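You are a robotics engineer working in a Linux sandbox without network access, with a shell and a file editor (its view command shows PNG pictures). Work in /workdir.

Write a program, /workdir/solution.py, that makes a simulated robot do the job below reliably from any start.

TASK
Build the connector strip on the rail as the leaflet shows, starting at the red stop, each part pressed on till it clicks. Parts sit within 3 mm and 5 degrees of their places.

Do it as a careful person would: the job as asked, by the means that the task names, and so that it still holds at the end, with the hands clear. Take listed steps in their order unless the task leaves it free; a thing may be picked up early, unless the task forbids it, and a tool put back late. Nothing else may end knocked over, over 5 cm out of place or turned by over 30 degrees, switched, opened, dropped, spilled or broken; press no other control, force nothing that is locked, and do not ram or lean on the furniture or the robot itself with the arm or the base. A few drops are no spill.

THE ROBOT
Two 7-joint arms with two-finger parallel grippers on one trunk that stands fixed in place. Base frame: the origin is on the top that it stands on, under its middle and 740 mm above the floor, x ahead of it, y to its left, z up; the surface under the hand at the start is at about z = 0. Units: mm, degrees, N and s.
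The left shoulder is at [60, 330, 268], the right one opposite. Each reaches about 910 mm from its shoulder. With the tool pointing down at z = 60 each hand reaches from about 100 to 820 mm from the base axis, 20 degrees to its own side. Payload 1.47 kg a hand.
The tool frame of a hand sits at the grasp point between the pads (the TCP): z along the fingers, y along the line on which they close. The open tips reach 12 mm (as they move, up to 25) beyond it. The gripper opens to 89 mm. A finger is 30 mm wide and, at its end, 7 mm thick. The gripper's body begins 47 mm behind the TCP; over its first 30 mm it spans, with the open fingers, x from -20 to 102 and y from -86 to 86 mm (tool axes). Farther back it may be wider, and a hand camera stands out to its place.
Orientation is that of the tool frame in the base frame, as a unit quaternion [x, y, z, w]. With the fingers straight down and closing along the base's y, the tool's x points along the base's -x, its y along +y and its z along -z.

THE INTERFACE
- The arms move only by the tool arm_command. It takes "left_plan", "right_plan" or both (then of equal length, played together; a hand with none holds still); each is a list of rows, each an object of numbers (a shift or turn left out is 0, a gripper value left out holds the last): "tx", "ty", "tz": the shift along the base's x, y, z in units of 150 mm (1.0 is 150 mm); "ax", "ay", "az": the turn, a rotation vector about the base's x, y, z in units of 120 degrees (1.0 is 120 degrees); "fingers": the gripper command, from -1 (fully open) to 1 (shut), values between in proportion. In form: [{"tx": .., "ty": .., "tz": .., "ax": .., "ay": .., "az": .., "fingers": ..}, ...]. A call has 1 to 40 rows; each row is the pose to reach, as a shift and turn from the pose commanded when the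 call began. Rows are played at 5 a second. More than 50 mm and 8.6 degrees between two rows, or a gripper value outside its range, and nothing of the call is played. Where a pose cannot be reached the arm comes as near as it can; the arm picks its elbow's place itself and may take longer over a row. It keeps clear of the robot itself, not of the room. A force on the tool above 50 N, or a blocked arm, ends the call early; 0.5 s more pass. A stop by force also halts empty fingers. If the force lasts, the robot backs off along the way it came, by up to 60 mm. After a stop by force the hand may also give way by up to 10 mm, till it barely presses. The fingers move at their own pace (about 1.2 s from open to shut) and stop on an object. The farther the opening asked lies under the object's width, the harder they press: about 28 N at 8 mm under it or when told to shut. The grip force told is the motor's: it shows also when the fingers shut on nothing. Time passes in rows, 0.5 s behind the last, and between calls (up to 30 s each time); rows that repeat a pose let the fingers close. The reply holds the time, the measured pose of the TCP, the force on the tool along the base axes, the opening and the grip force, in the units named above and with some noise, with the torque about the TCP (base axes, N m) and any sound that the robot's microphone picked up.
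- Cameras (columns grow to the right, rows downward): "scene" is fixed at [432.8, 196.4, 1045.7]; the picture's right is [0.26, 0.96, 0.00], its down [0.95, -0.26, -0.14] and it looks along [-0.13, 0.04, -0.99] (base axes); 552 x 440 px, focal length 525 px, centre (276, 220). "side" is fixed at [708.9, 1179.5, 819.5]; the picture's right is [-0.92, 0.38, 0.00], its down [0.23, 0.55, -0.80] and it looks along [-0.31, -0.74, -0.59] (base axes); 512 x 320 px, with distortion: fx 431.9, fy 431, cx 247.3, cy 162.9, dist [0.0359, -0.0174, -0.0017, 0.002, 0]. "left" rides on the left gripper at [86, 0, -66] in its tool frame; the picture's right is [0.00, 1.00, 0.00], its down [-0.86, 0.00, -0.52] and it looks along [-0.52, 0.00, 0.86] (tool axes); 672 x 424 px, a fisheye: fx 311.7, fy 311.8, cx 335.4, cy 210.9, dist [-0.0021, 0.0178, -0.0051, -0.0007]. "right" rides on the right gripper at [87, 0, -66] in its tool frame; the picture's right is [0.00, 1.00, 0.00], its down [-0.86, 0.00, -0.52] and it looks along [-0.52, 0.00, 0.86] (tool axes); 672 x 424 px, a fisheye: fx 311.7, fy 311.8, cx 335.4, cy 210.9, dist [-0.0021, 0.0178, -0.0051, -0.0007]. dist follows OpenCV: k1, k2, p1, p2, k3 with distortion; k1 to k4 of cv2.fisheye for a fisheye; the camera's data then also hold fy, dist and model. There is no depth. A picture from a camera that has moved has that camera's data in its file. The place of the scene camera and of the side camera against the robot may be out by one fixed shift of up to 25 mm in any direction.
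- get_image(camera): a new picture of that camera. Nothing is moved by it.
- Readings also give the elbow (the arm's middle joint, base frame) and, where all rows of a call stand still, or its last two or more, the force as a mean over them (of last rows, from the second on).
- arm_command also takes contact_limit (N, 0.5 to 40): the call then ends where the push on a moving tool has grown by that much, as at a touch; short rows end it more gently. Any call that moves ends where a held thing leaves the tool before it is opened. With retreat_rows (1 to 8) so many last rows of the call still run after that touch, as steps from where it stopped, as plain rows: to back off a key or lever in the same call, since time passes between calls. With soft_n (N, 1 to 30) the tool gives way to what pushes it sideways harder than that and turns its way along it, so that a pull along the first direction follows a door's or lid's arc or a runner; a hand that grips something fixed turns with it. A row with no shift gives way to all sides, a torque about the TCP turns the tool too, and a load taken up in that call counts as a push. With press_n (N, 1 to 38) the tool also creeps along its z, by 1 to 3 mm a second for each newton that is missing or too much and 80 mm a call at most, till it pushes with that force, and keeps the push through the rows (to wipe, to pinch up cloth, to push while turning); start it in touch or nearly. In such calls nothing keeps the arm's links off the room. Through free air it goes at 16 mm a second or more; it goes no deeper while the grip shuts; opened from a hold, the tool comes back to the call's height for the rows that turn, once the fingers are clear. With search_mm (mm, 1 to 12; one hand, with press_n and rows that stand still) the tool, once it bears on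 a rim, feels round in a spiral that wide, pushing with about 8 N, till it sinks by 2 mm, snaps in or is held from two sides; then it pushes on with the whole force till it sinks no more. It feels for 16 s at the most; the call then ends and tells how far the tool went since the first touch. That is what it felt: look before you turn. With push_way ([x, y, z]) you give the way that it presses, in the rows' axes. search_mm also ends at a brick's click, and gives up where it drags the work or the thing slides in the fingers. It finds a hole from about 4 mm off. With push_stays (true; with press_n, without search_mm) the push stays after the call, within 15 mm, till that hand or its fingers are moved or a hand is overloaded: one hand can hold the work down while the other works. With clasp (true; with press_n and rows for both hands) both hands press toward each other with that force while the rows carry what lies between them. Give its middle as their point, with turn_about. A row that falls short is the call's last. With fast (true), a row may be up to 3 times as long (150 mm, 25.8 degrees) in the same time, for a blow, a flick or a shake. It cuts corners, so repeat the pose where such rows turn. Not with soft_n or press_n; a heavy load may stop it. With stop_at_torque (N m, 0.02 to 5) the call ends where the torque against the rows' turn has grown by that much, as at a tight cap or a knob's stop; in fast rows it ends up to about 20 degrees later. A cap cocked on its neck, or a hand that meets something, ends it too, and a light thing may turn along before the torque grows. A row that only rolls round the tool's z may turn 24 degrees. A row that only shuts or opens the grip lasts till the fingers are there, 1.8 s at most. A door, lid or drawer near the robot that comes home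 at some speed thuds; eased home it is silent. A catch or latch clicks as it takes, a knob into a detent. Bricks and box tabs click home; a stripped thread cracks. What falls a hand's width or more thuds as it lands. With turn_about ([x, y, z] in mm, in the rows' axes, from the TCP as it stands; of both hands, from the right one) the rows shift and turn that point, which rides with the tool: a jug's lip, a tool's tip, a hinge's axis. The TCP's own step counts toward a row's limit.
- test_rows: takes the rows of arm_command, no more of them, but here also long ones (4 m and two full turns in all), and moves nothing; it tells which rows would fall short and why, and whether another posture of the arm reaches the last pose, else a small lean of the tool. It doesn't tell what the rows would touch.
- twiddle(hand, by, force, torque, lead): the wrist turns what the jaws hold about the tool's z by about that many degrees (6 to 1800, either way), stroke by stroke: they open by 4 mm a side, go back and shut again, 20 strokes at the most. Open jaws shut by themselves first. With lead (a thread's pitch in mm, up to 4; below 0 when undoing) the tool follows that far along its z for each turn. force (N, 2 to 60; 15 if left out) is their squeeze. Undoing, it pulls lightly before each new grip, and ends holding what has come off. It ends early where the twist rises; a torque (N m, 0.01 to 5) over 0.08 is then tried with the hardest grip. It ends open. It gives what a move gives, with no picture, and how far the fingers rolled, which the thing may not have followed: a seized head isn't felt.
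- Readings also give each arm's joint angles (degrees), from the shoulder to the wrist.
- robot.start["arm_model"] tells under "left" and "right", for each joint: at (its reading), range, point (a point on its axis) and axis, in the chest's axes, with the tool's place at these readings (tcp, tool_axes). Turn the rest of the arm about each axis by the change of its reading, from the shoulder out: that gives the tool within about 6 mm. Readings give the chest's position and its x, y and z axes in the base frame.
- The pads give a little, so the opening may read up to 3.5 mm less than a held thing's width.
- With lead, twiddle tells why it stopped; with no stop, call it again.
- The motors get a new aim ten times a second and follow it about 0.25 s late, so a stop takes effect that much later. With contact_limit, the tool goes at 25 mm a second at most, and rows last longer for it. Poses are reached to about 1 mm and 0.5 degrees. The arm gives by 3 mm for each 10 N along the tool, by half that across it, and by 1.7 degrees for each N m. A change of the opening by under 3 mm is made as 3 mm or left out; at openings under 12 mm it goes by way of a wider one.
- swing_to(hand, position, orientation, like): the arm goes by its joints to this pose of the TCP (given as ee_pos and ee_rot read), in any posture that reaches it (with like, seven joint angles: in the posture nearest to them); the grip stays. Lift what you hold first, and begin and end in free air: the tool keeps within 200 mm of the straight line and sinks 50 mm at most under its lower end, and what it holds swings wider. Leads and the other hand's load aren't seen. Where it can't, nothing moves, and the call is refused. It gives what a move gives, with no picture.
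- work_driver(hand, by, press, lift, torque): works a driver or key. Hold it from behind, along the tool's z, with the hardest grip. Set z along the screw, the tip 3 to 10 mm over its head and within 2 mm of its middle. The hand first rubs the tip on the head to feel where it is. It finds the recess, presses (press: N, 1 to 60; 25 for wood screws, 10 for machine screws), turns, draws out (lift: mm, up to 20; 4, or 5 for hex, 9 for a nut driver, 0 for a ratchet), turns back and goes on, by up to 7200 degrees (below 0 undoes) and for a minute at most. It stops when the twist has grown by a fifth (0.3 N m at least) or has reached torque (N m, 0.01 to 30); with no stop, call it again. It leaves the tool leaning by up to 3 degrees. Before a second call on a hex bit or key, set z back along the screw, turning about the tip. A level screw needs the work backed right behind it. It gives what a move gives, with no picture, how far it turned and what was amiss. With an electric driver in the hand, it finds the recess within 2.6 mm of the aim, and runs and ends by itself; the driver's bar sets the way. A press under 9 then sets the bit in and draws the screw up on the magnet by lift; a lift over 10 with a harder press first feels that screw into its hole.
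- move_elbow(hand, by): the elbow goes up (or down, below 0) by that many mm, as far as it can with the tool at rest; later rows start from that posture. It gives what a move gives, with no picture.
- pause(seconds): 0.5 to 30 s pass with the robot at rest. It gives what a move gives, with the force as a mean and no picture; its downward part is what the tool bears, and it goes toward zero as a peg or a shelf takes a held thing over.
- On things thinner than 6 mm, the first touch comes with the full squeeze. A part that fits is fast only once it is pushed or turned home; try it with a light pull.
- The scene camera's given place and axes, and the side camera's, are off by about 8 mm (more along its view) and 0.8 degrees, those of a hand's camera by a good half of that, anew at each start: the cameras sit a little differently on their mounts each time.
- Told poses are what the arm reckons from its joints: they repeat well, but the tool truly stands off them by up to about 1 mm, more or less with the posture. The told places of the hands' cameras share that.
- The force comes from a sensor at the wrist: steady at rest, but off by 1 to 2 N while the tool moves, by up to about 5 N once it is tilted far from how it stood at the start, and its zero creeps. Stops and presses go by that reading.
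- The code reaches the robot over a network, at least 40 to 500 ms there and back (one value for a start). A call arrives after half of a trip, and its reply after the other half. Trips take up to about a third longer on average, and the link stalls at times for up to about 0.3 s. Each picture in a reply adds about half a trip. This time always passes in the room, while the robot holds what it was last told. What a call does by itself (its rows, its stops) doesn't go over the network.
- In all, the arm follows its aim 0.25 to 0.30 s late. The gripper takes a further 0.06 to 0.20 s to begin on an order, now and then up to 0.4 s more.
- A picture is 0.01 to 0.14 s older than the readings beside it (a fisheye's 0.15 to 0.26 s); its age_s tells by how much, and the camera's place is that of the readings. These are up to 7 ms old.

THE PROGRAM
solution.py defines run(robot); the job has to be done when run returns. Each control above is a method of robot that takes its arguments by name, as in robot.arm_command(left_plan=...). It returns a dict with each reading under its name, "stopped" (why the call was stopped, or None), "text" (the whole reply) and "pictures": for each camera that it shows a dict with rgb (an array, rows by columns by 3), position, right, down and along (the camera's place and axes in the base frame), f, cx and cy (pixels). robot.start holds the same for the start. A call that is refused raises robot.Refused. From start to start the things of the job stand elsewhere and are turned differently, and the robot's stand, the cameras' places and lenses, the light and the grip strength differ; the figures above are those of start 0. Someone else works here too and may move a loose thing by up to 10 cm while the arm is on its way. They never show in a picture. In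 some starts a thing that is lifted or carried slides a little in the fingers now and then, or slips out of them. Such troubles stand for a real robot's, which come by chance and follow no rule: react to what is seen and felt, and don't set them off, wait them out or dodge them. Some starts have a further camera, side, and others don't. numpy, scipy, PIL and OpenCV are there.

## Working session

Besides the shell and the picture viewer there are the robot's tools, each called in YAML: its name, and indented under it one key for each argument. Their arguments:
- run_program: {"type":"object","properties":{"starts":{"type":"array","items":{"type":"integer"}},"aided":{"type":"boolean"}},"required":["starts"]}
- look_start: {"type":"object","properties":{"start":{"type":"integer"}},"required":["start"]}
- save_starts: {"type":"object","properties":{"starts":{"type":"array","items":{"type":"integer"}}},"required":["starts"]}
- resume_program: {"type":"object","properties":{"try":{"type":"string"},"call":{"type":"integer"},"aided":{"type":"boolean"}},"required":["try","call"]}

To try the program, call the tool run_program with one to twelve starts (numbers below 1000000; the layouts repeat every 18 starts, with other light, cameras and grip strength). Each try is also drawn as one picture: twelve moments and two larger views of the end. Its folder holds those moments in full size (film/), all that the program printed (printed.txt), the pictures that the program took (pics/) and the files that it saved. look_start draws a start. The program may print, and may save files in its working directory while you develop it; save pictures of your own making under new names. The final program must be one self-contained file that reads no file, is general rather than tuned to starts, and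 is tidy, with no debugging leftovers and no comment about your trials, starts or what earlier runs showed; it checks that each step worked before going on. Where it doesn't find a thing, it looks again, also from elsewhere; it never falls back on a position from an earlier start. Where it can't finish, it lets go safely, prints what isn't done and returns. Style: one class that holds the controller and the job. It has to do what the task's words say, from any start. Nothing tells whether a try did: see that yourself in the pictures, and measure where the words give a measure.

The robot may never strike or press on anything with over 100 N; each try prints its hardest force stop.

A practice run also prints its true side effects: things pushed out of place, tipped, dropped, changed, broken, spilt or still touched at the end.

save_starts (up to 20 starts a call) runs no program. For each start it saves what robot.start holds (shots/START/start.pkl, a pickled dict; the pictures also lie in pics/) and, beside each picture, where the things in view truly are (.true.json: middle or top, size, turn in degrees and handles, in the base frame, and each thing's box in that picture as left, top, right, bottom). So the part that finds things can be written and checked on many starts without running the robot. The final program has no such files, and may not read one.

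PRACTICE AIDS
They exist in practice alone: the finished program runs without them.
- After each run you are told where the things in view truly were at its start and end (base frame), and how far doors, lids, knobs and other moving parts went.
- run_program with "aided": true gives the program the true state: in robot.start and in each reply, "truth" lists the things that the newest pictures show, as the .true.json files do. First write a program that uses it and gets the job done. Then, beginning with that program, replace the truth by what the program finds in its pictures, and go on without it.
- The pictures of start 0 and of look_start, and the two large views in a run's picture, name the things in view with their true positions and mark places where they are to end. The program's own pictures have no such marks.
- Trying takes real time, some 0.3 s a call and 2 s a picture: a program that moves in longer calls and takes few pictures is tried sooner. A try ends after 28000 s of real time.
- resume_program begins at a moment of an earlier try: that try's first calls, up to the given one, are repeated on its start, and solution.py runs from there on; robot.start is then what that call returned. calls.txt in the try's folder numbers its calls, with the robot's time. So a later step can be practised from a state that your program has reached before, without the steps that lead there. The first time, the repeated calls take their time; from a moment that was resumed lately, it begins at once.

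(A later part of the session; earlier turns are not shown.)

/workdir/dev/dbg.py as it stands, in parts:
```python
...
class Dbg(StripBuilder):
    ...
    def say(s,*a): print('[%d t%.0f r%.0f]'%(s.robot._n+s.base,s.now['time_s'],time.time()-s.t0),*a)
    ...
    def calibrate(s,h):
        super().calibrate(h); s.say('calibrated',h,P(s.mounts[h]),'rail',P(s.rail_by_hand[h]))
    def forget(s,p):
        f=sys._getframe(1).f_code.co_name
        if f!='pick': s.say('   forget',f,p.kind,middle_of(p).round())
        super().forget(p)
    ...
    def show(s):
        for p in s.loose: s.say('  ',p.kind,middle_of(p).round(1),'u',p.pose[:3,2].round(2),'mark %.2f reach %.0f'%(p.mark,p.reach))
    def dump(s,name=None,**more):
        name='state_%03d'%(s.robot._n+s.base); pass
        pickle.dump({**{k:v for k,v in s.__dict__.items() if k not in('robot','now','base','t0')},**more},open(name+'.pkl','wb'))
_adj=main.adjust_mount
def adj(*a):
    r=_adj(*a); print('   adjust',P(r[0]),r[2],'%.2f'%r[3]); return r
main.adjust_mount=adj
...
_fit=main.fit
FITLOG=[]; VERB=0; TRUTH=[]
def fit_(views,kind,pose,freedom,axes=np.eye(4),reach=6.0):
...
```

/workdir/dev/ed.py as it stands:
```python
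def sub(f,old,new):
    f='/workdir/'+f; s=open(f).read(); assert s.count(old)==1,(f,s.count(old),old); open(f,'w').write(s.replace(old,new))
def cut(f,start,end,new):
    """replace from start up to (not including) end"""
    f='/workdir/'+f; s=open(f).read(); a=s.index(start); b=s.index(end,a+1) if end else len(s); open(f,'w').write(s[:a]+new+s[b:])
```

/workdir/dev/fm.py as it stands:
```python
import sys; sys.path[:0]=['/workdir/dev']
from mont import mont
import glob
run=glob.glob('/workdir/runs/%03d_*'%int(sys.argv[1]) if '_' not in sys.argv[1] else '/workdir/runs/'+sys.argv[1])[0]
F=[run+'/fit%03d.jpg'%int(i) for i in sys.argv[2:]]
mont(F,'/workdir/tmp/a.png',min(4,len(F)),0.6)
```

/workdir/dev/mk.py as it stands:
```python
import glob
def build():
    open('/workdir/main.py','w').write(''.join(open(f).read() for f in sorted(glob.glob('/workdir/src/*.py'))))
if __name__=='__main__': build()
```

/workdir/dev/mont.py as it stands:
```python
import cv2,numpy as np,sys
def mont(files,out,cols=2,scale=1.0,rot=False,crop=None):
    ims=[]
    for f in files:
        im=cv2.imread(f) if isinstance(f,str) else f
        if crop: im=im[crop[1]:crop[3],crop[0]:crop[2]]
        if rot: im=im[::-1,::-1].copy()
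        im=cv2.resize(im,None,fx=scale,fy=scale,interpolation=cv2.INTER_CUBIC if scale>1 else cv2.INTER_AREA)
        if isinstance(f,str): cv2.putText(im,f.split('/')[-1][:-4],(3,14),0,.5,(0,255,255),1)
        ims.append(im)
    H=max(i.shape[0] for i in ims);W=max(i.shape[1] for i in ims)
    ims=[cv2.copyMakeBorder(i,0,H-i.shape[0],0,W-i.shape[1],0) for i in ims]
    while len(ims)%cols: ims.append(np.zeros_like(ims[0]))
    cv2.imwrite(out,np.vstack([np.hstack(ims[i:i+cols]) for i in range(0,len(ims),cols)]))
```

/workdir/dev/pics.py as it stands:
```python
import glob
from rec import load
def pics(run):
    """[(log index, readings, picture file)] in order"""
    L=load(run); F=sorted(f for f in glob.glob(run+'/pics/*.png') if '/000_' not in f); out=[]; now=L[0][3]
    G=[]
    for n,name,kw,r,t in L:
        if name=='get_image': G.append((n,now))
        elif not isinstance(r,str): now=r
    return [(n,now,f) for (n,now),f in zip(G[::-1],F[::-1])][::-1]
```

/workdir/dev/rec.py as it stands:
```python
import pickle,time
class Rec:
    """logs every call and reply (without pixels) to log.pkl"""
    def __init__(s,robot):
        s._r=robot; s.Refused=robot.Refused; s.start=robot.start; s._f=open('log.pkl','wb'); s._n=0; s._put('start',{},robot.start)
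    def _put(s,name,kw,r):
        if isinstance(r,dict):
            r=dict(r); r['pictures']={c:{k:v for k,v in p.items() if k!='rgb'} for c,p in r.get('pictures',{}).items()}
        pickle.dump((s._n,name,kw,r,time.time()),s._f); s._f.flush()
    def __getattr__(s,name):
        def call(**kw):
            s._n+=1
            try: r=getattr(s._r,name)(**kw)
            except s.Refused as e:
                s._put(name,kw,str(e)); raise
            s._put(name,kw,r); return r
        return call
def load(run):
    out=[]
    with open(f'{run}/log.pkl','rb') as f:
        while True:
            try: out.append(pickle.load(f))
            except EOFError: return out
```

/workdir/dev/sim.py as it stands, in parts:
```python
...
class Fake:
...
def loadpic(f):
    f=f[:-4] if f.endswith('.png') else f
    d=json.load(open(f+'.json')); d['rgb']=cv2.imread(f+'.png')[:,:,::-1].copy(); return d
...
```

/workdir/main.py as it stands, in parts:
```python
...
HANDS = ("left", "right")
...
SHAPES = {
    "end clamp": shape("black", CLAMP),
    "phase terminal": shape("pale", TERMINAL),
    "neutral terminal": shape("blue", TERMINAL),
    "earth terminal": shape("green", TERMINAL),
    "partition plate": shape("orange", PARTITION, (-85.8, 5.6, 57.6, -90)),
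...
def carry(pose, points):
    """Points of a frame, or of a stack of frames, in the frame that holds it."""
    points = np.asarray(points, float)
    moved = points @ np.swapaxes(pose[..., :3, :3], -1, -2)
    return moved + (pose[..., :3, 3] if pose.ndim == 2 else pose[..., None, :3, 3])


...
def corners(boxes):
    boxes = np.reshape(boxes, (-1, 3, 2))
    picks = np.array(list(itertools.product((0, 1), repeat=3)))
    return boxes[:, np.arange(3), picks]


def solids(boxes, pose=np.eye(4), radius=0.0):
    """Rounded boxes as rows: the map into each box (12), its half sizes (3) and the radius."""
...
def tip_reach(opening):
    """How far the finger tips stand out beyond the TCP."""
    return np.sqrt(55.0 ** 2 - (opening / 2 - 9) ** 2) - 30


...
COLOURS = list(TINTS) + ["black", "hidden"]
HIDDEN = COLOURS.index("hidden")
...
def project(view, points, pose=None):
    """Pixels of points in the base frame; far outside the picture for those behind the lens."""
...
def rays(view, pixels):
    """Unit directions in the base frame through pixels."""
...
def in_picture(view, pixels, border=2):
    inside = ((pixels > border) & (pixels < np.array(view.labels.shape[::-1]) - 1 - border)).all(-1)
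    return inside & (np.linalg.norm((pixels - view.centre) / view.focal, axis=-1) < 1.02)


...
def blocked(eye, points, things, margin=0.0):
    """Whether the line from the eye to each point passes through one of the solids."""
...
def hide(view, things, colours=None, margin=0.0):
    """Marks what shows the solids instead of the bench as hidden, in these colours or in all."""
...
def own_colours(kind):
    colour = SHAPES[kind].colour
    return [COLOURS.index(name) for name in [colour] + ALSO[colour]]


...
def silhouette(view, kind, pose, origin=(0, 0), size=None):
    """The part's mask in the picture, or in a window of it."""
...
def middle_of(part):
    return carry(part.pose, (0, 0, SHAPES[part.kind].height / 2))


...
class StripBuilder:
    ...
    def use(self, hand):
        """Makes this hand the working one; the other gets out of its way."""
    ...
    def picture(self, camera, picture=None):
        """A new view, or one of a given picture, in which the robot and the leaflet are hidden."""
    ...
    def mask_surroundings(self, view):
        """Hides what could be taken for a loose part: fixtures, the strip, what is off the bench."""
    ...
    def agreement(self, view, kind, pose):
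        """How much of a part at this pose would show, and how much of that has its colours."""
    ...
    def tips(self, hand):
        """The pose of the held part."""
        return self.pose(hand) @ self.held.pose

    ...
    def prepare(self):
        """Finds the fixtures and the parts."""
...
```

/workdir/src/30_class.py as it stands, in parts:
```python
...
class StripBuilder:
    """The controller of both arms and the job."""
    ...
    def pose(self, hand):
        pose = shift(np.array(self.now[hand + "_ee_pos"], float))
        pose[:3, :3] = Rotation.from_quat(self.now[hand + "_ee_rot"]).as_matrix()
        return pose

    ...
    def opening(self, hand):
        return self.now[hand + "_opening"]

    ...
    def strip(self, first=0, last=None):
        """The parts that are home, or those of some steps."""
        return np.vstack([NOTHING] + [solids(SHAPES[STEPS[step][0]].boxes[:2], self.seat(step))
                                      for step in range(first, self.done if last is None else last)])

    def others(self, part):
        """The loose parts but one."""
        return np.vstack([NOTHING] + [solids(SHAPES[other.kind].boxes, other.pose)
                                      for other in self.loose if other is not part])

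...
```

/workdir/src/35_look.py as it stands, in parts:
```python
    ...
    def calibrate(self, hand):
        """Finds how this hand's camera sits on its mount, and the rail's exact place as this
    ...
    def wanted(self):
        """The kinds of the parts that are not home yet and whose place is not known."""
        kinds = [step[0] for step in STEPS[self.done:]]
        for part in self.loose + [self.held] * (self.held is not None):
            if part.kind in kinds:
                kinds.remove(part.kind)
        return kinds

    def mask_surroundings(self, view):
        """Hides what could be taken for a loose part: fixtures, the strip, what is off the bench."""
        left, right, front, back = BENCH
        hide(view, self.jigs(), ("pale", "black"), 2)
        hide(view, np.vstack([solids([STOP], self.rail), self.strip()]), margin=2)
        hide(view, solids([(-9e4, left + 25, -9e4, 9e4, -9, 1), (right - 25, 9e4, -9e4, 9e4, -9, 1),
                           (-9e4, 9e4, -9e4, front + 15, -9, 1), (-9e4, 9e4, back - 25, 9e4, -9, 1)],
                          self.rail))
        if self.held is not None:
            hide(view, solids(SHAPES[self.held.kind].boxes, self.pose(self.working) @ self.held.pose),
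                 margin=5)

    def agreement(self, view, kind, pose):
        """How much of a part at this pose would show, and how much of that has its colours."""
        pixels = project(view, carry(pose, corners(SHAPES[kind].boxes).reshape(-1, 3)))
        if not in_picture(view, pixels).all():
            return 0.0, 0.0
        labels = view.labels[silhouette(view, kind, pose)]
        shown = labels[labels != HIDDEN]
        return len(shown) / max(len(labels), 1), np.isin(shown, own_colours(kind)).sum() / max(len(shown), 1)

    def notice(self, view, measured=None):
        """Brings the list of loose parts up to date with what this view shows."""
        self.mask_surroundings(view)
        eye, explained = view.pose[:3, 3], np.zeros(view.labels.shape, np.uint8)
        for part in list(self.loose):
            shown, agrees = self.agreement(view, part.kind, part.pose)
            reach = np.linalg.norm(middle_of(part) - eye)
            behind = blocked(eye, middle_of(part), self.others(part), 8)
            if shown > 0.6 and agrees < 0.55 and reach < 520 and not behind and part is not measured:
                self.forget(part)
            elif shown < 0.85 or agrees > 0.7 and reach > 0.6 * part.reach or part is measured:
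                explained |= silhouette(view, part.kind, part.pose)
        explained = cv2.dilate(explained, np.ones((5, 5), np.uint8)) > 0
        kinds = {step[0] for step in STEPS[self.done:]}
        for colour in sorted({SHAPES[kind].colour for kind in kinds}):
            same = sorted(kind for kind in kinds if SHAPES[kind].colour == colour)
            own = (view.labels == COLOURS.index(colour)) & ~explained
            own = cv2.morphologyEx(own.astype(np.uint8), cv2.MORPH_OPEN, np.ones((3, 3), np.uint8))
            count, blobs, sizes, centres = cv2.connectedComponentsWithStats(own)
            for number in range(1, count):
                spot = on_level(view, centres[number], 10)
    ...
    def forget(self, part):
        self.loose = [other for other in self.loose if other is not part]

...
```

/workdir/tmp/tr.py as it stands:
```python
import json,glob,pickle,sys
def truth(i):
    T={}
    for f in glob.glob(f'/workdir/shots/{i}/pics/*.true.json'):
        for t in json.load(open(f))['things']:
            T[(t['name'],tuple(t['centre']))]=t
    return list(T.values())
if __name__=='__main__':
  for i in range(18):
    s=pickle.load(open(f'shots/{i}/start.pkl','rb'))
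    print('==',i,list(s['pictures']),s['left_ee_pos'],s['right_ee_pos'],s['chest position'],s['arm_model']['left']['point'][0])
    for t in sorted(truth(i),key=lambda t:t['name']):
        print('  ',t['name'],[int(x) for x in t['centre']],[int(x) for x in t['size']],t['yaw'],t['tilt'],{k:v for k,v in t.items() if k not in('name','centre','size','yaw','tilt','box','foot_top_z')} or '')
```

```bash
cd /workdir && cat > dev/rv.py <<'E'
"""rebuild a view of a run: b,v=review(run,call)"""
import sys; sys.path[:0]=['/workdir/dev']
from sim import *
from pics import pics
import glob,re
def rundir(r): return glob.glob('/workdir/runs/%03d_*'%r)[0] if isinstance(r,int) else '/workdir/runs/'+r
def state(r,call):
    run=rundir(r); S=sorted(glob.glob(run+'/state_*.pkl'),key=lambda f:int(re.findall(r'(\d+)\.pkl',f)[0]))
    f=([f for f in S if int(re.findall(r'(\d+)\.pkl',f)[0])<=call] or S[:1])[-1]
    b=StripBuilder(Fake(0)); b.__dict__.update(pickle.load(open(f,'rb'))); return b
def review(r,call,b=None):
    run=rundir(r); b=b or state(r,call)
    from rec import load
    tot=sum(c[:1].isdigit() for c in open(run+'/calls.txt')); base=tot-(len(load(run))-1)
    n,now,f=[p for p in pics(run) if p[0]+base<=call][-1]
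    b.now=now; h=f.split('_')[-1][:-4]
    if h in b.rail_by_hand: b.rail=b.rail_by_hand[h]; b.working=h
    return b,b.picture(h,loadpic(f))
PAL=np.array([(90,120,20),(200,200,200),(255,80,0),(0,200,60),(0,255,255),(0,140,255),(60,110,180),(0,0,255),(0,0,0),(255,0,255)],np.uint8)
def bgr(v): return np.clip(v.rgb,0,255).astype(np.uint8)[:,:,::-1].copy()
def draw(im,v,kind,pose,c=(255,0,255)):
    cs,_=cv2.findContours(silhouette(v,kind,pose).astype(np.uint8),cv2.RETR_LIST,cv2.CHAIN_APPROX_NONE); cv2.drawContours(im,cs,-1,c,1)
E
cat > tmp/t21.py <<'E'
import sys; sys.path[:0]=['dev']
from rv import *
from mont import mont
ims=[]
for r,c,at in ((18,176,(445,235)),(18,296,(546,443)),(18,316,(546,443)),(21,200,(386,135))):
    b,v=review(r,c); b.mask_surroundings(v)
    p=min(b.loose,key=lambda p:np.linalg.norm(p.pose[:2,3]-at))
    lab=v.labels[silhouette(v,p.kind,p.pose)]
    print(p.kind,b.agreement(v,p.kind,p.pose),dict(zip(COLOURS,np.bincount(lab,minlength=10))), np.median(v.rgb[silhouette(v,p.kind,p.pose)],0))
    im=bgr(v); draw(im,v,p.kind,p.pose); ims+=[im,PAL[v.labels]]
mont(ims,'tmp/a.png',4,0.6)
E
python tmp/t21.py | sed 's/np.int64//g'
```

```text
earth terminal (0.6450819672131147, np.float64(0.47903430749682335)) {'mat': (410), 'pale': (0), 'blue': (0), 'green': (377), 'yellow': (0), 'orange': (0), 'copper': (0), 'red': (0), 'black': (0), 'hidden': (433)} [12. 72.  9.]
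end clamp (1.0, np.float64(0.5739173718267795)) {'mat': (830), 'pale': (26), 'blue': (0), 'green': (0), 'yellow': (0), 'orange': (0), 'copper': (0), 'red': (0), 'black': (1153), 'hidden': (0)} [31. 32. 34.]
phase terminal (0.08527827648114901, np.float64(0.0)) {'mat': (95), 'pale': (0), 'blue': (0), 'green': (0), 'yellow': (0), 'orange': (0), 'copper': (0), 'red': (0), 'black': (0), 'hidden': (1019)} [6. 9. 4.]
end clamp (1.0, np.float64(0.4901185770750988)) {'mat': (311), 'pale': (76), 'blue': (0), 'green': (0), 'yellow': (0), 'orange': (0), 'copper': (0), 'red': (0), 'black': (372), 'hidden': (0)} [26. 43. 37.]
```

View /workdir/tmp/a.png

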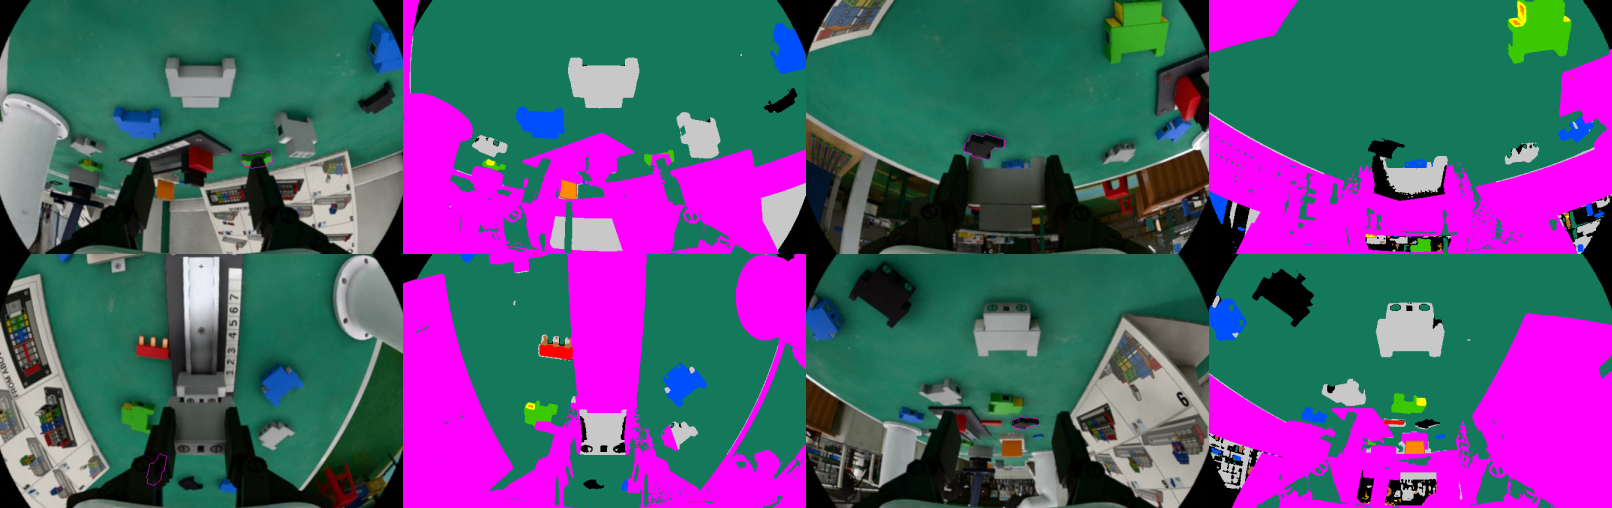

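```bash
cd /workdir && python dev/fm.py 18 9 13 14 17 24 25 26 28
```

```text
(no output)
```

View /workdir/tmp/a.png

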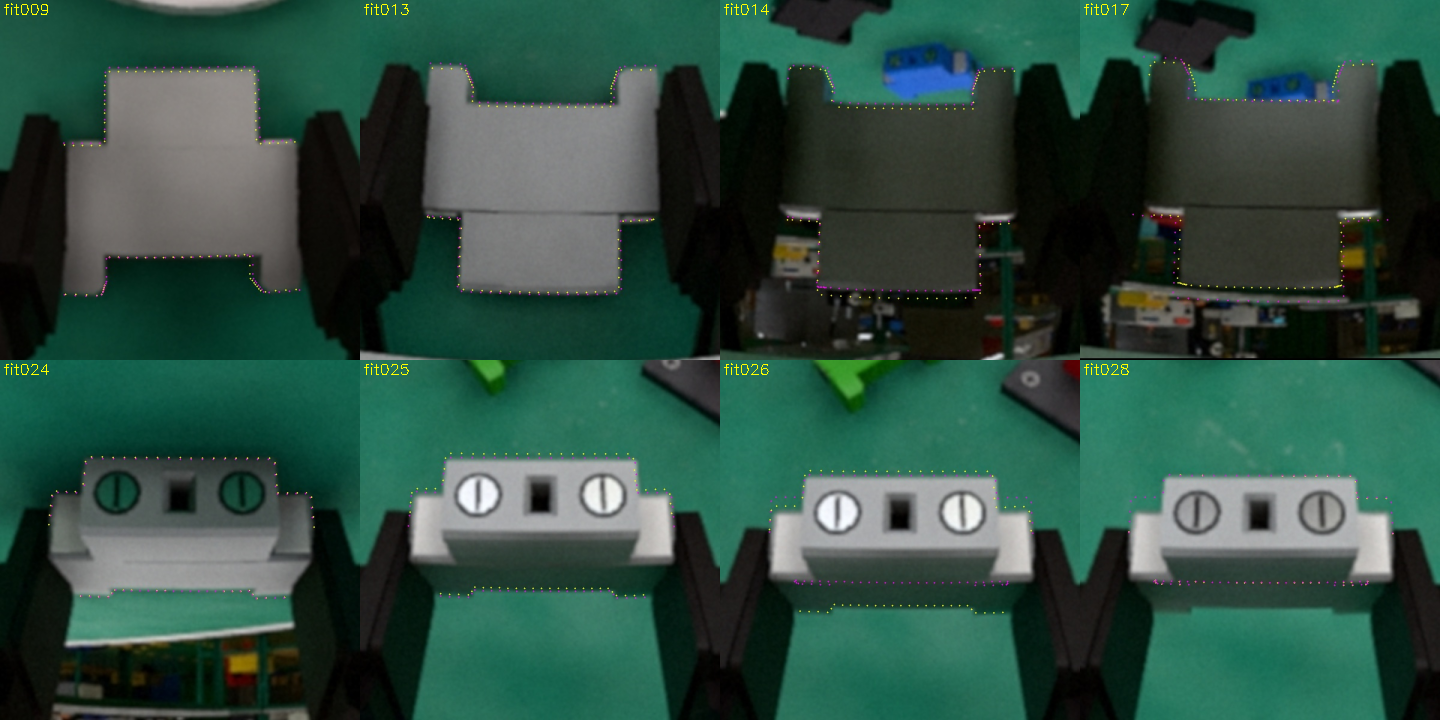

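```bash
cd /workdir && grep -E "fit0(07|08|09|11|12|13|18|19)" runs/018*/printed.txt | cut -c1-150; sed -n 1,22p runs/021*/printed.txt | cut -c1-170; python - <<'E'
import json,glob
for f in ('runs/018_start0/pics/000_left.json','runs/017_start0/pics/000_left.json','runs/017_start0/pics/000_right.json'):
    try: print(json.load(open(f)))
    except Exception as e: print(e)
E
```

```text
   fit007 err [-0.7 -0.5 -1.3] was [-0.  -0.5  1. ] measure_loose phase terminal d [-0.6  0.  -2.3] rv [-0.  -0.2  0. ] sup 0.88
   fit008 err [-0.9 -0.5 -1. ] was [-0.7 -0.5 -1.3] measure_loose phase terminal d [-0.2  0.   0.3] rv [-0.  -0.3  0. ] sup 0.84
   fit009 err [ 0.2  2.4 -0.6] was [ 0.4 -0.5 -1.1] pick phase terminal d [-0.2  2.9  0.5] rv [-0.5 -0.1  0. ] sup 0.76
   fit011 err [ 0.2 -0.5  1.1] was [-0.1 -0.5 -0.9] measure_loose phase terminal d [0.3 0.  2. ] rv [-0.  -0.5 -0. ] sup 0.90
   fit012 err [ 0.2 -0.5  1.2] was [ 0.2 -0.5  1.1] measure_loose phase terminal d [0.  0.  0.1] rv [ 0.   0.1 -0. ] sup 0.81
   fit013 err [0.5 2.7 0.3] was [ 0.3 -0.5  0.3] pick phase terminal d [0.2 3.2 0.1] rv [ 1.4 -0.3  0. ] sup 0.89
   fit018 err [ 0.9  0.4 -0.5] was [-0.1 -3.  -0.5] measure_loose phase terminal d [ 0.9  3.4 -0. ] rv [0.  0.  0.3] sup 0.88
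   fit019 err [ 0.7  0.5 -0.5] was [ 0.9  0.4 -0.5] measure_loose phase terminal d [-0.1  0.1 -0. ] rv [-0.   0.  -0.1] sup 0.85
[47 t76 r1] STEP 0 phase terminal stand right 60>30 [315. 423.   7.] [535. 325.   0.]
   adjust [-6.1 -4.3 -5.5] rv[ 0.1 -0.2  0.6] 14 0.26
   adjust [-6.3 -4.2 -5.4] rv[ 0.1 -0.2  0.5] 17 0.26
   adjust [-6.3 -3.9 -5.6] rv[ 0.1 -0.2  0.5] 20 0.31
[73 t126 r39] calibrated right [-6.3 -3.9 -5.6] rv[ 0.1 -0.2  0.5] rail [281.  214.4  -0.3] rv[  -0.    -0.  -135.2]
   fit000 err [ 1.1 -0.5  2.6] was [ 0.3 -0.5 -2.3] measure_loose phase terminal d [0.8 0.  4.9] rv [-0.  -0.7  0. ] sup 0.78
   fit001 err [ 1.1 -0.5  2.5] was [ 1.1 -0.5  2.6] measure_loose phase terminal d [ 0.   0.  -0.1] rv [0. 0. 0.] sup 0.82
   fit002 err [0.8 2.8 2.8] was [ 0.4 -0.6  3.4] pick phase terminal d [ 0.4  3.4 -0.7] rv [-1.7 -0.4  0. ] sup 0.79
   fit003 err [-0.1  7.3 -0. ] was [-0.1  4.4  0.7] measure_held phase terminal d [-0.   2.8 -0.8] rv [-3.1  0.1  0.1] sup 0.43
   fit004 err [-0.4  7.2  1.5] was [-0.  4.  2.] measure_held phase terminal d [-0.4  2.8 -1.6] rv [-21.4   0.    0.1] sup 0.49
[114 t195 r112] A held 34.0 [34.0, 34.0, 34.0] slide [-0.2  0.5 -0.8]
[127 t220 r137] D held 34.0 [34.0, 34.0, 34.0] slide [0.3 0.4 0.5]
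[140 t244 r159] C held 54.1 [54.1, 54.1, 54.1] slide [-0.2 -0.2  0.4]
[153 t269 r184] A held 34.0 [34.0, 34.0, 34.0] slide [0.5 0.8 0.1]
[166 t293 r209] D held 34.0 [34.0, 34.0, 34.0] slide [0.3 0.1 0.2]
[179 t318 r234] C held 54.1 [54.1, 54.1, 54.1] slide [-0.2  0.2  0.2]
[188 t337 r252] arm_command ['stopped in row 5 (left hand): the held thing left the tool; the commanded pose is now the measured one']
[188 t337 r252] A LOST 34.0 [0.0]
[192 t342 r256] toppled [572.0, 338.0, 8.0]
[192 t342 r256]    forget run phase terminal [535. 325.  26.]
[196 t348 r262]    record phase terminal [572. 337.   8.] mark 0.90 reach 334
[196 t348 r262] STEP 0 phase terminal stand left 30>60 [572. 337.   8.] [535. 325.   0.]
[Errno 2] No such file or directory: 'runs/018_start0/pics/000_left.json'
{'position': [267.0, 534.3, 391.8], 'right': [0.0017, 1.0, -0.0004], 'down': [0.8557, -0.0011, 0.5175], 'along': [0.5175, -0.0012, -0.8557], 'f': 311.7, 'cx': 335.4, 'cy': 210.9, 'fy': 311.8, 'dist': [-0.0021, 0.0178, -0.0051, -0.0007], 'model': 'fisheye', 'age_s': 0.223}
{'position': [303.7, 46.2, 377.2], 'right': [0.0023, 1.0, -0.0019], 'down': [0.8561, -0.001, 0.5167], 'along': [0.5167, -0.0028, -0.8561], 'f': 311.7, 'cx': 335.4, 'cy': 210.9, 'fy': 311.8, 'dist': [-0.0021, 0.0178, -0.0051, -0.0007], 'model': 'fisheye', 'age_s': 0.227}
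```

```bash
cd /workdir && cat > tmp/t22.py <<'E'
import sys; sys.path[:0]=['dev']
from rv import *
from mont import mont
ims=[]
for r,c in ((17,21),(21,73)):
    b=state(r,400); b,v=review(r,c,b); h=b.working; o=b.opening(h); print(h,o,tip_reach(o))
    S=6; im=cv2.resize(np.clip(v.rgb*1.8,0,255).astype(np.uint8)[:,:,::-1],None,fx=S,fy=S,interpolation=cv2.INTER_CUBIC)
    for s in (-1,1):
        P=np.array([(15,s*(o/2+7),12),(15,s*o/2,12),(-15,s*o/2,12),(-15,s*o/2,-15),(15,s*o/2,-15)],float)
        px=(project(v,carry(b.pose(h),P))+.5)*S-.5
        for p in px: cv2.circle(im,tuple(np.rint(p).astype(int).tolist()),3,(0,0,255),-1)
        c=px.mean(0).astype(int); ims.append(im[c[1]-300:c[1]+300,c[0]-200:c[0]+200].copy())
mont(ims,'tmp/a.png',4,1)
E
python tmp/t22.py
```

```text
left 88.8 12.093229859444143
right 88.8 12.093229859444143
```

View /workdir/tmp/a.png

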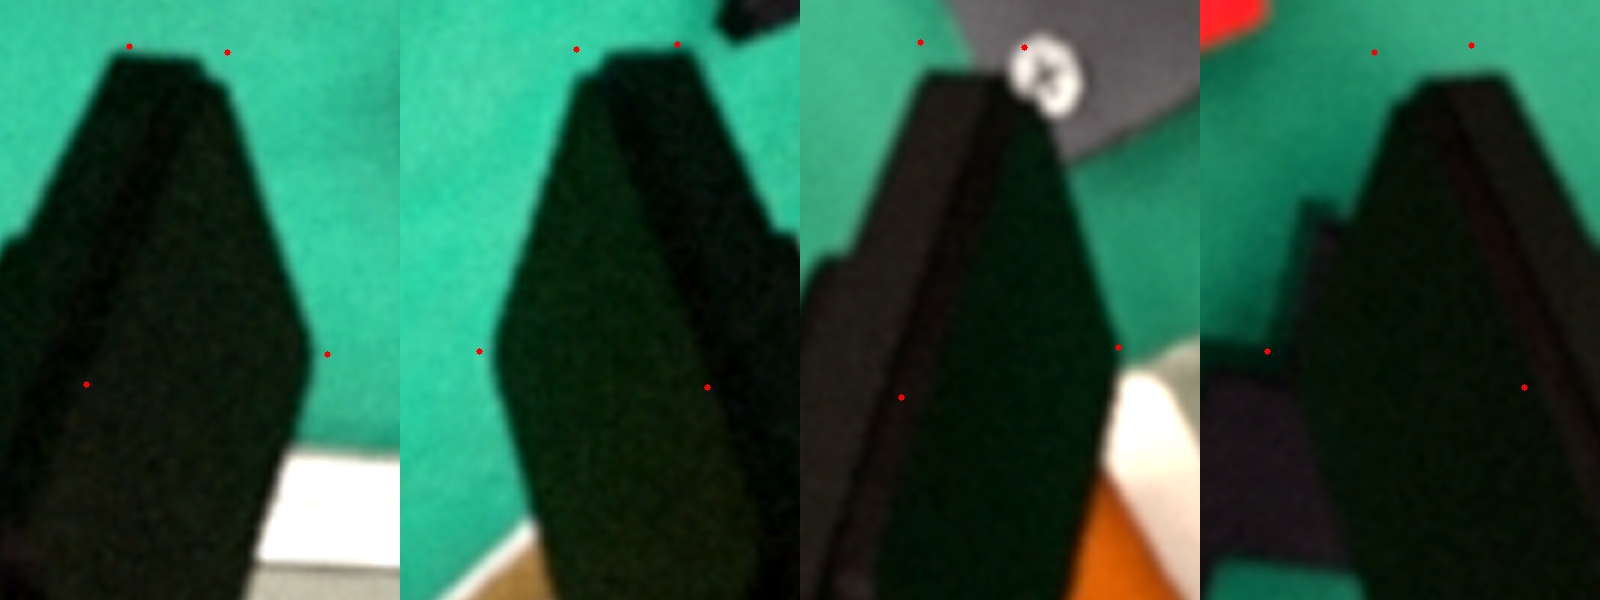

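```bash
cd /workdir && python - <<'E'
import sys; sys.path.insert(0,'/workdir/dev')
from ed import *
sub('src/35_look.py','''        if self.held is not None:
            hide(view, solids(SHAPES[self.held.kind].boxes, self.pose(self.working) @ self.held.pose),
                 margin=5)
''','''        if self.held is not None:
            held = solids(SHAPES[self.held.kind].boxes, self.tips(self.working), 5)
            view.screens = np.vstack([view.screens, held])
            hide(view, held)
''')
cut('src/35_look.py','    def agreement(','        explained = cv2.dilate','''    def agreement(self, view, kind, pose):
        """How much of a part at this pose would show, and how much of that has its colours."""
        pixels = project(view, carry(pose, corners(SHAPES[kind].boxes).reshape(-1, 3)))
        if not in_picture(view, pixels).all():
            return 0.0, 0.0
        eye, (rows, columns) = view.pose[:3, 3], np.nonzero(silhouette(view, kind, pose))
        points = eye + rays(view, np.column_stack([columns, rows])) * (np.linalg.norm(pose[:3, 3] - eye) - 25)
        labels = view.labels[rows, columns]
        shown = labels[(labels != HIDDEN) & ~blocked(eye, points, np.vstack([view.screens, self.strip()]))]
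        return len(shown) / max(len(labels), 1), np.isin(shown, own_colours(kind)).sum() / max(len(shown), 1)

    def notice(self, view, measured=None):
        """Brings the list of loose parts up to date with what this view shows."""
        self.mask_surroundings(view)
        eye, explained = view.pose[:3, 3], np.zeros(view.labels.shape, np.uint8)
        for part in list(self.loose):
            shown, agrees = self.agreement(view, part.kind, part.pose)
            reach = np.linalg.norm(middle_of(part) - eye)
            plain = (part is not measured and reach < min(520, 2.2 * eye[2])
                     and not blocked(eye, middle_of(part), self.others(part), 8))
            if plain and shown > 0.6 and agrees < 0.4:
                self.forget(part)
            elif not plain or shown < 0.85 or agrees > 0.7 and reach > 0.6 * part.reach:
                explained |= silhouette(view, part.kind, part.pose)
''')
sub('dev/dbg.py','''    r=_adj(*a); print('   adjust',P(r[0]),r[2],'%.2f'%r[3]); return r''','''    r=_adj(*a); LASTCAL[:]=[a[0],a[1]]; return r
LASTCAL=[]''')
sub('dev/dbg.py','''super().calibrate(h); s.say(''','''super().calibrate(h)
        V=[Record(**{k:(x.astype(np.uint8) if k=='rgb' else x) for k,x in vars(v).items() if k not in('shares','screens')}) for v in LASTCAL[0]]
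        if SAVECAL: pickle.dump(dict(views=V,mount=s.mounts[h],rail=s.rail_by_hand[h],tool=s.pose(h),opening=s.opening(h)),open('cal_%s.pkl'%h,'wb'))
        s.say(len(V),''')
sub('dev/dbg.py','FITLOG=[];','SAVECAL=1; FITLOG=[];')
E
python dev/mk.py; cat > solution.py <<'E'
import sys; sys.path.insert(0,'/workdir/dev')
from dbg import *
def run(robot):
    b=Dbg(robot); b.prepare(); b.say('WANTED',b.wanted()); b.show()
    for h in HANDS:
        if h not in b.mounts: b.use(h)
    b.dump()
    for i in range(70): print()
E
```

```text
(no output)
```

run_program:
  starts: [20,21,22,23,24,25,26,27,28,29,30,31]
  aided: true

```text
start 20: the program ran to its end; ended at 91 s after 62 calls; force stops 0; side effects: none; picture: runs/022_start20/film.png
truly, at the start (base frame, mm): end clamp middle [439.0, 447.0, 6.0], turned -110.0 degrees; phase terminal middle [544.0, 398.0, 8.0], turned -165.0 degrees; phase terminal middle [384.0, 164.0, 8.0], turned -47.0 degrees; phase terminal middle [490.0, 235.0, 8.0], turned -119.0 degrees; partition plate middle [267.0, 65.0, 34.0], turned -135.0 degrees; neutral terminal middle [126.0, 130.0, 8.0], turned -113.0 degrees; neutral terminal middle [179.0, 247.0, 8.0], turned 141.0 degrees; earth terminal middle [225.0, 364.0, 8.0], turned 38.0 degrees; earth terminal middle [64.0, -112.0, 8.0], turned 65.0 degrees; end clamp middle [277.0, 315.0, 6.0], turned -171.0 degrees; plug-in bridge middle [321.0, 7.0, 4.0], turned 38.0 degrees; plug-in bridge middle [318.0, 124.0, 4.0], turned 170.0 degrees; marker tag middle [329.0, -161.0, 6.0], turned 122.0 degrees; leaflet middle [575.0, 8.0, 133.0], turned -140.0 degrees
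truly, at the end (base frame, mm): end clamp middle [439.0, 447.0, 6.0], turned -110.0 degrees; phase terminal middle [544.0, 398.0, 8.0], turned -165.0 degrees; phase terminal middle [384.0, 164.0, 8.0], turned -47.0 degrees; phase terminal middle [490.0, 235.0, 8.0], turned -119.0 degrees; partition plate middle [267.0, 65.0, 34.0], turned -135.0 degrees; neutral terminal middle [126.0, 130.0, 8.0], turned -113.0 degrees; neutral terminal middle [179.0, 247.0, 8.0], turned 141.0 degrees; earth terminal middle [225.0, 364.0, 8.0], turned 38.0 degrees; earth terminal middle [64.0, -112.0, 8.0], turned 65.0 degrees; end clamp middle [277.0, 315.0, 6.0], turned -171.0 degrees; plug-in bridge middle [321.0, 7.0, 4.0], turned 38.0 degrees; plug-in bridge middle [318.0, 124.0, 4.0], turned 170.0 degrees; marker tag middle [329.0, -161.0, 6.0], turned 122.0 degrees; leaflet middle [575.0, 8.0, 133.0], turned -140.0 degrees
   locate (400, 600, 180) [281.2 208.2   0. ] rv[  -0.    -0.  -135.3] 0.90
   locate (300, 160, 40) [511.5  75.3   0. ] rv[  -0.    -0.  -140.9] 0.97
   locate (60, 60, 10) [271.3 208.    0. ] rv[  -0.    -0.  -135.5] 0.72
[22 t28 r34] 6 calibrated left [ 6.8  0.4 -5.1] rv[ 0.1  0.5 -0.2] rail [279.4 215.6  -0.1] rv[  -0.    -0.  -134.6]
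   locate (300, 250, 90) [207.3   4.8  -0.1] rv[  -0.    -0.  -134.6] 0.98
[37 t50 r70] WANTED []
[37 t50 r70]    partition plate [266.7  65.7  33.4] u [0. 0. 1.] mark 1.00 reach 100
[37 t50 r70]    end clamp [437.1 450.6   6. ] u [-0.34 -0.94  0.  ] mark 0.72 reach 546
[37 t50 r70]    neutral terminal [125.7 129.1   7.5] u [-0.38 -0.92  0.  ] mark 0.92 reach 351
[37 t50 r70]    neutral terminal [178.2 247.    7.5] u [-0.78  0.63 -0.  ] mark 0.96 reach 378
[37 t50 r70]    blue bridge [317.6 125.    4. ] u [ 0.17  0.99 -0.  ] mark 0.87 reach 354
[37 t50 r70]    earth terminal [  66.7 -112.     7.5] u [0.43 0.9  0.  ] mark 0.83 reach 411
[37 t50 r70]    earth terminal [222.9 365.3   7.5] u [ 0.78  0.62 -0.  ] mark 0.86 reach 442
[37 t50 r70]    marker tag [ 330.3 -160.     5.5] u [ 0.55 -0.84 -0.  ] mark 0.94 reach 425
[37 t50 r70]    phase terminal [384.  165.6   7.5] u [ 0.68 -0.74 -0.  ] mark 0.88 reach 382
[37 t50 r70]    red bridge [320.8   7.9   4. ] u [ 0.63 -0.78 -0.  ] mark 0.82 reach 358
[37 t50 r70]    phase terminal [491.2 236.4   7.5] u [-0.48 -0.88 -0.  ] mark 0.93 reach 420
[37 t50 r70]    end clamp [275.2 314.5   6. ] u [-0.79  0.62 -0.  ] mark 0.78 reach 446
[37 t50 r70]    phase terminal [544.9 399.5   7.5] u [-0.96 -0.26  0.  ] mark 0.94 reach 351
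[62 t91 r104] 7 calibrated right [ 1.   1.9 -1.6] rv[ 0.  -0.   0.1] rail [279.9 215.3   0. ] rv[  -0.    -0.  -134.9]

start 21: the program ran to its end; ended at 103 s after 62 calls; force stops 0; side effects: none; picture: runs/022_start21/film.png
truly, at the start (base frame, mm): end clamp middle [228.0, 334.0, 6.0], turned -40.0 degrees; phase terminal middle [508.0, 263.0, 8.0], turned -94.0 degrees; phase terminal middle [338.0, 29.0, 8.0], turned 113.0 degrees; phase terminal middle [548.0, 417.0, 8.0], turned 159.0 degrees; partition plate middle [267.0, 65.0, 34.0], turned -135.0 degrees; neutral terminal middle [372.0, 363.0, 8.0], turned -125.0 degrees; neutral terminal middle [357.0, 137.0, 8.0], turned -159.0 degrees; earth terminal middle [417.0, 228.0, 8.0], turned 74.0 degrees; earth terminal middle [99.0, 70.0, 8.0], turned -145.0 degrees; end clamp middle [186.0, -185.0, 6.0], turned 175.0 degrees; plug-in bridge middle [70.0, -51.0, 4.0], turned 140.0 degrees; plug-in bridge middle [33.0, 141.0, 4.0], turned -135.0 degrees; marker tag middle [138.0, 247.0, 6.0], turned 121.0 degrees; leaflet middle [507.0, -38.0, 133.0], turned -134.0 degrees
truly, at the end (base frame, mm): end clamp middle [228.0, 334.0, 6.0], turned -40.0 degrees; phase terminal middle [508.0, 263.0, 8.0], turned -94.0 degrees; phase terminal middle [338.0, 29.0, 8.0], turned 113.0 degrees; phase terminal middle [548.0, 417.0, 8.0], turned 159.0 degrees; partition plate middle [267.0, 65.0, 34.0], turned -135.0 degrees; neutral terminal middle [372.0, 363.0, 8.0], turned -125.0 degrees; neutral terminal middle [357.0, 137.0, 8.0], turned -159.0 degrees; earth terminal middle [417.0, 228.0, 8.0], turned 74.0 degrees; earth terminal middle [99.0, 70.0, 8.0], turned -145.0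 degrees; end clamp middle [186.0, -185.0, 6.0], turned 175.0 degrees; plug-in bridge middle [70.0, -51.0, 4.0], turned 140.0 degrees; plug-in bridge middle [33.0, 141.0, 4.0], turned -135.0 degrees; marker tag middle [138.0, 247.0, 6.0], turned 121.0 degrees; leaflet middle [507.0, -38.0, 133.0], turned -134.0 degrees
   locate (400, 600, 180) [275.9 219.    0. ] rv[  -0.    -0.  -135.7] 0.55
   locate (400, 600, 180) [276.6 228.    0. ] rv[  -0.    -0.  -140.9] 0.42
   locate (400, 600, 180) [296.  238.4   0. ] rv[  -0.   -0. -134.] 0.95
   locate (300, 160, 40) [443.7  32.6   0. ] rv[  -0.    -0.  -132.5] 0.81
   locate (60, 60, 10) [278.6 219.5   0. ] rv[  -0.    -0.  -135.1] 0.92
[22 t33 r38] 6 calibrated left [-3.3  3.5 -2.8] rv[0.1 0.4 0. ] rail [279.1 215.7  -0.8] rv[  -0.    -0.  -134.9]
   locate (300, 250, 90) [207.1   4.5  -0.8] rv[  -0.    -0.  -134.8] 0.98
[40 t65 r82] WANTED []
[40 t65 r82]    partition plate [267.9  66.   32.7] u [0. 0. 1.] mark 1.00 reach 100
[40 t65 r82]    neutral terminal [356.4 137.1   7.5] u [-0.93 -0.36  0.  ] mark 0.90 reach 367
[40 t65 r82]    neutral terminal [371.2 364.    7.5] u [-0.58 -0.82  0.  ] mark 0.87 reach 472
[40 t65 r82]    earth terminal [99.5 69.5  7.5] u [-0.82 -0.57 -0.  ] mark 0.91 reach 353
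[40 t65 r82]    marker tag [136.8 247.5   5.5] u [ 0.54 -0.84  0.  ] mark 0.90 reach 384
[40 t65 r82]    phase terminal [338.1  29.1   7.5] u [-0.4   0.92  0.  ] mark 0.95 reach 354
[40 t65 r82]    red bridge [ 70.6 -50.9   4. ] u [0.64 0.77 0.  ] mark 0.89 reach 377
[40 t65 r82]    end clamp [ 186.7 -183.4    6. ] u [-1.    0.09  0.  ] mark 0.75 reach 266
[40 t65 r82]    earth terminal [416.7 228.7   7.5] u [ 0.27  0.96 -0.  ] mark 0.88 reach 378
[40 t65 r82]    phase terminal [508.2 263.7   7.5] u [-0.07 -1.    0.  ] mark 0.85 reach 438
[40 t65 r82]    phase terminal [547.6 417.7   7.5] u [-0.94  0.35  0.  ] mark 0.90 reach 356
[40 t65 r82]    end clamp [227.7 333.4   6. ] u [ 0.76 -0.65  0.  ] mark 0.77 reach 411
[40 t65 r82]    blue bridge [ 32.9 140.5   4. ] u [-0.7   0.71 -0.  ] mark 0.86 reach 342
[62 t103 r113] 6 calibrated right [-4.7  1.2 -2.4] rv[ 0.3 -0.2 -0.2] rail [280.6 216.2  -0.3] rv[  -0.    -0.  -134.9]

start 22: the program ran to its end; ended at 113 s after 74 calls; force stops 0; side effects: none; picture: runs/022_start22/film.png
truly, at the start (base frame, mm): end clamp middle [336.0, 390.0, 6.0], turned 15.0 degrees; phase terminal middle [669.0, 248.0, 8.0], turned 78.0 degrees; phase terminal middle [202.0, 289.0, 8.0], turned 173.0 degrees; phase terminal middle [600.0, 421.0, 8.0], turned -93.0 degrees; partition plate middle [267.0, 65.0, 34.0], turned -135.0 degrees; neutral terminal middle [491.0, 198.0, 8.0], turned 36.0 degrees; neutral terminal middle [428.0, 134.0, 8.0], turned -46.0 degrees; earth terminal middle [333.0, 21.0, 8.0], turned -71.0 degrees; earth terminal middle [375.0, 71.0, 8.0], turned -86.0 degrees; end clamp middle [97.0, 73.0, 6.0], turned -167.0 degrees; plug-in bridge middle [387.0, 288.0, 7.0], turned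 98.0 degrees; plug-in bridge middle [-26.0, 107.0, 4.0], turned 68.0 degrees; marker tag middle [200.0, -139.0, 6.0], turned 55.0 degrees; leaflet middle [525.0, -64.0, 133.0], turned -148.0 degrees
truly, at the end (base frame, mm): end clamp middle [336.0, 390.0, 6.0], turned 15.0 degrees; phase terminal middle [669.0, 248.0, 8.0], turned 78.0 degrees; phase terminal middle [202.0, 289.0, 8.0], turned 173.0 degrees; phase terminal middle [600.0, 421.0, 8.0], turned -93.0 degrees; partition plate middle [267.0, 65.0, 34.0], turned -135.0 degrees; neutral terminal middle [491.0, 198.0, 8.0], turned 36.0 degrees; neutral terminal middle [428.0, 134.0, 8.0], turned -46.0 degrees; earth terminal middle [333.0, 21.0, 8.0], turned -71.0 degrees; earth terminal middle [375.0, 71.0, 8.0], turned -86.0 degrees; end clamp middle [97.0, 73.0, 6.0], turned -167.0 degrees; plug-in bridge middle [387.0, 288.0, 7.0], turned 98.0 degrees; plug-in bridge middle [-26.0, 107.0, 4.0], turned 68.0 degrees; marker tag middle [200.0, -139.0, 6.0], turned 55.0 degrees; leaflet middle [525.0, -64.0, 133.0], turned -148.0 degrees
   locate (400, 600, 180) [278.8 223.7   0. ] rv[  -0.    -0.  -136.5] 0.54
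   locate (400, 600, 180) [ 360.6 -170.9    0. ] rv[ 0.   0.  29.3] 0.37
   locate (400, 600, 180) [286.1 207.4   0. ] rv[  -0.    -0.  -134.5] 0.93
   locate (300, 160, 40) [480.7  10.8   0. ] rv[  -0.   -0. -147.] 0.75
   locate (60, 60, 10) [282.  219.2   0. ] rv[  -0.    -0.  -135.7] 0.84
[22 t31 r31] 6 calibrated left [-5.7  0.6 -4.2] rv[-0.1  0.4 -0.4] rail [280.  216.2  -0.7] rv[  -0.    -0.  -134.6]
   locate (300, 250, 90) [208.    5.2  -0.7] rv[  -0.    -0.  -134.6] 1.00
[46 t66 r92] WANTED []
[46 t66 r92]    partition plate [268.3  66.8  32.8] u [0. 0. 1.] mark 1.00 reach 100
[46 t66 r92]    end clamp [98.  72.8  6. ] u [-0.97 -0.23 -0.  ] mark 0.86 reach 354
[46 t66 r92]    neutral terminal [428.6 136.7   7.5] u [ 0.69 -0.72 -0.  ] mark 0.93 reach 400
[46 t66 r92]    neutral terminal [490.7 200.9   7.5] u [ 0.81  0.59 -0.  ] mark 0.95 reach 450
[46 t66 r92]    earth terminal [334.2  22.3   7.5] u [ 0.33 -0.94 -0.  ] mark 0.88 reach 355
[46 t66 r92]    earth terminal [375.2  72.1   7.5] u [ 0.08 -1.    0.  ] mark 0.86 reach 368
[46 t66 r92]    phase terminal [201.1 290.5   7.5] u [-0.99  0.12 -0.  ] mark 0.88 reach 403
[46 t66 r92]    marker tag [ 201.9 -137.8    5.5] u [-0.57 -0.82 -0.  ] mark 0.96 reach 390
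[46 t66 r92]    red bridge [387.7 291.3   4. ] u [ 0.99  0.11 -0.  ] mark 0.76 reach 399
[46 t66 r92]    end clamp [334.4 389.5   6. ] u [ 0.96  0.28 -0.  ] mark 0.73 reach 512
[46 t66 r92]    phase terminal [600.6 424.5   7.5] u [-0.04 -1.    0.  ] mark 0.93 reach 382
[46 t66 r92]    blue bridge [-25.1 106.3   4. ] u [ 0.93 -0.37  0.  ] mark 0.86 reach 356
[46 t66 r92]    phase terminal [669.5 249.4   7.5] u [ 0.21  0.98 -0.  ] mark 0.85 reach 345
[74 t112 r131] 8 calibrated right [ 3.  -3.  -3.3] rv[-0.1  0.1 -0.1] rail [280.3 214.9  -0.5] rv[  -0.    -0.  -135.2]

start 23: the program ran to its end; ended at 124 s after 72 calls; force stops 0; side effects: none; picture: runs/022_start23/film.png
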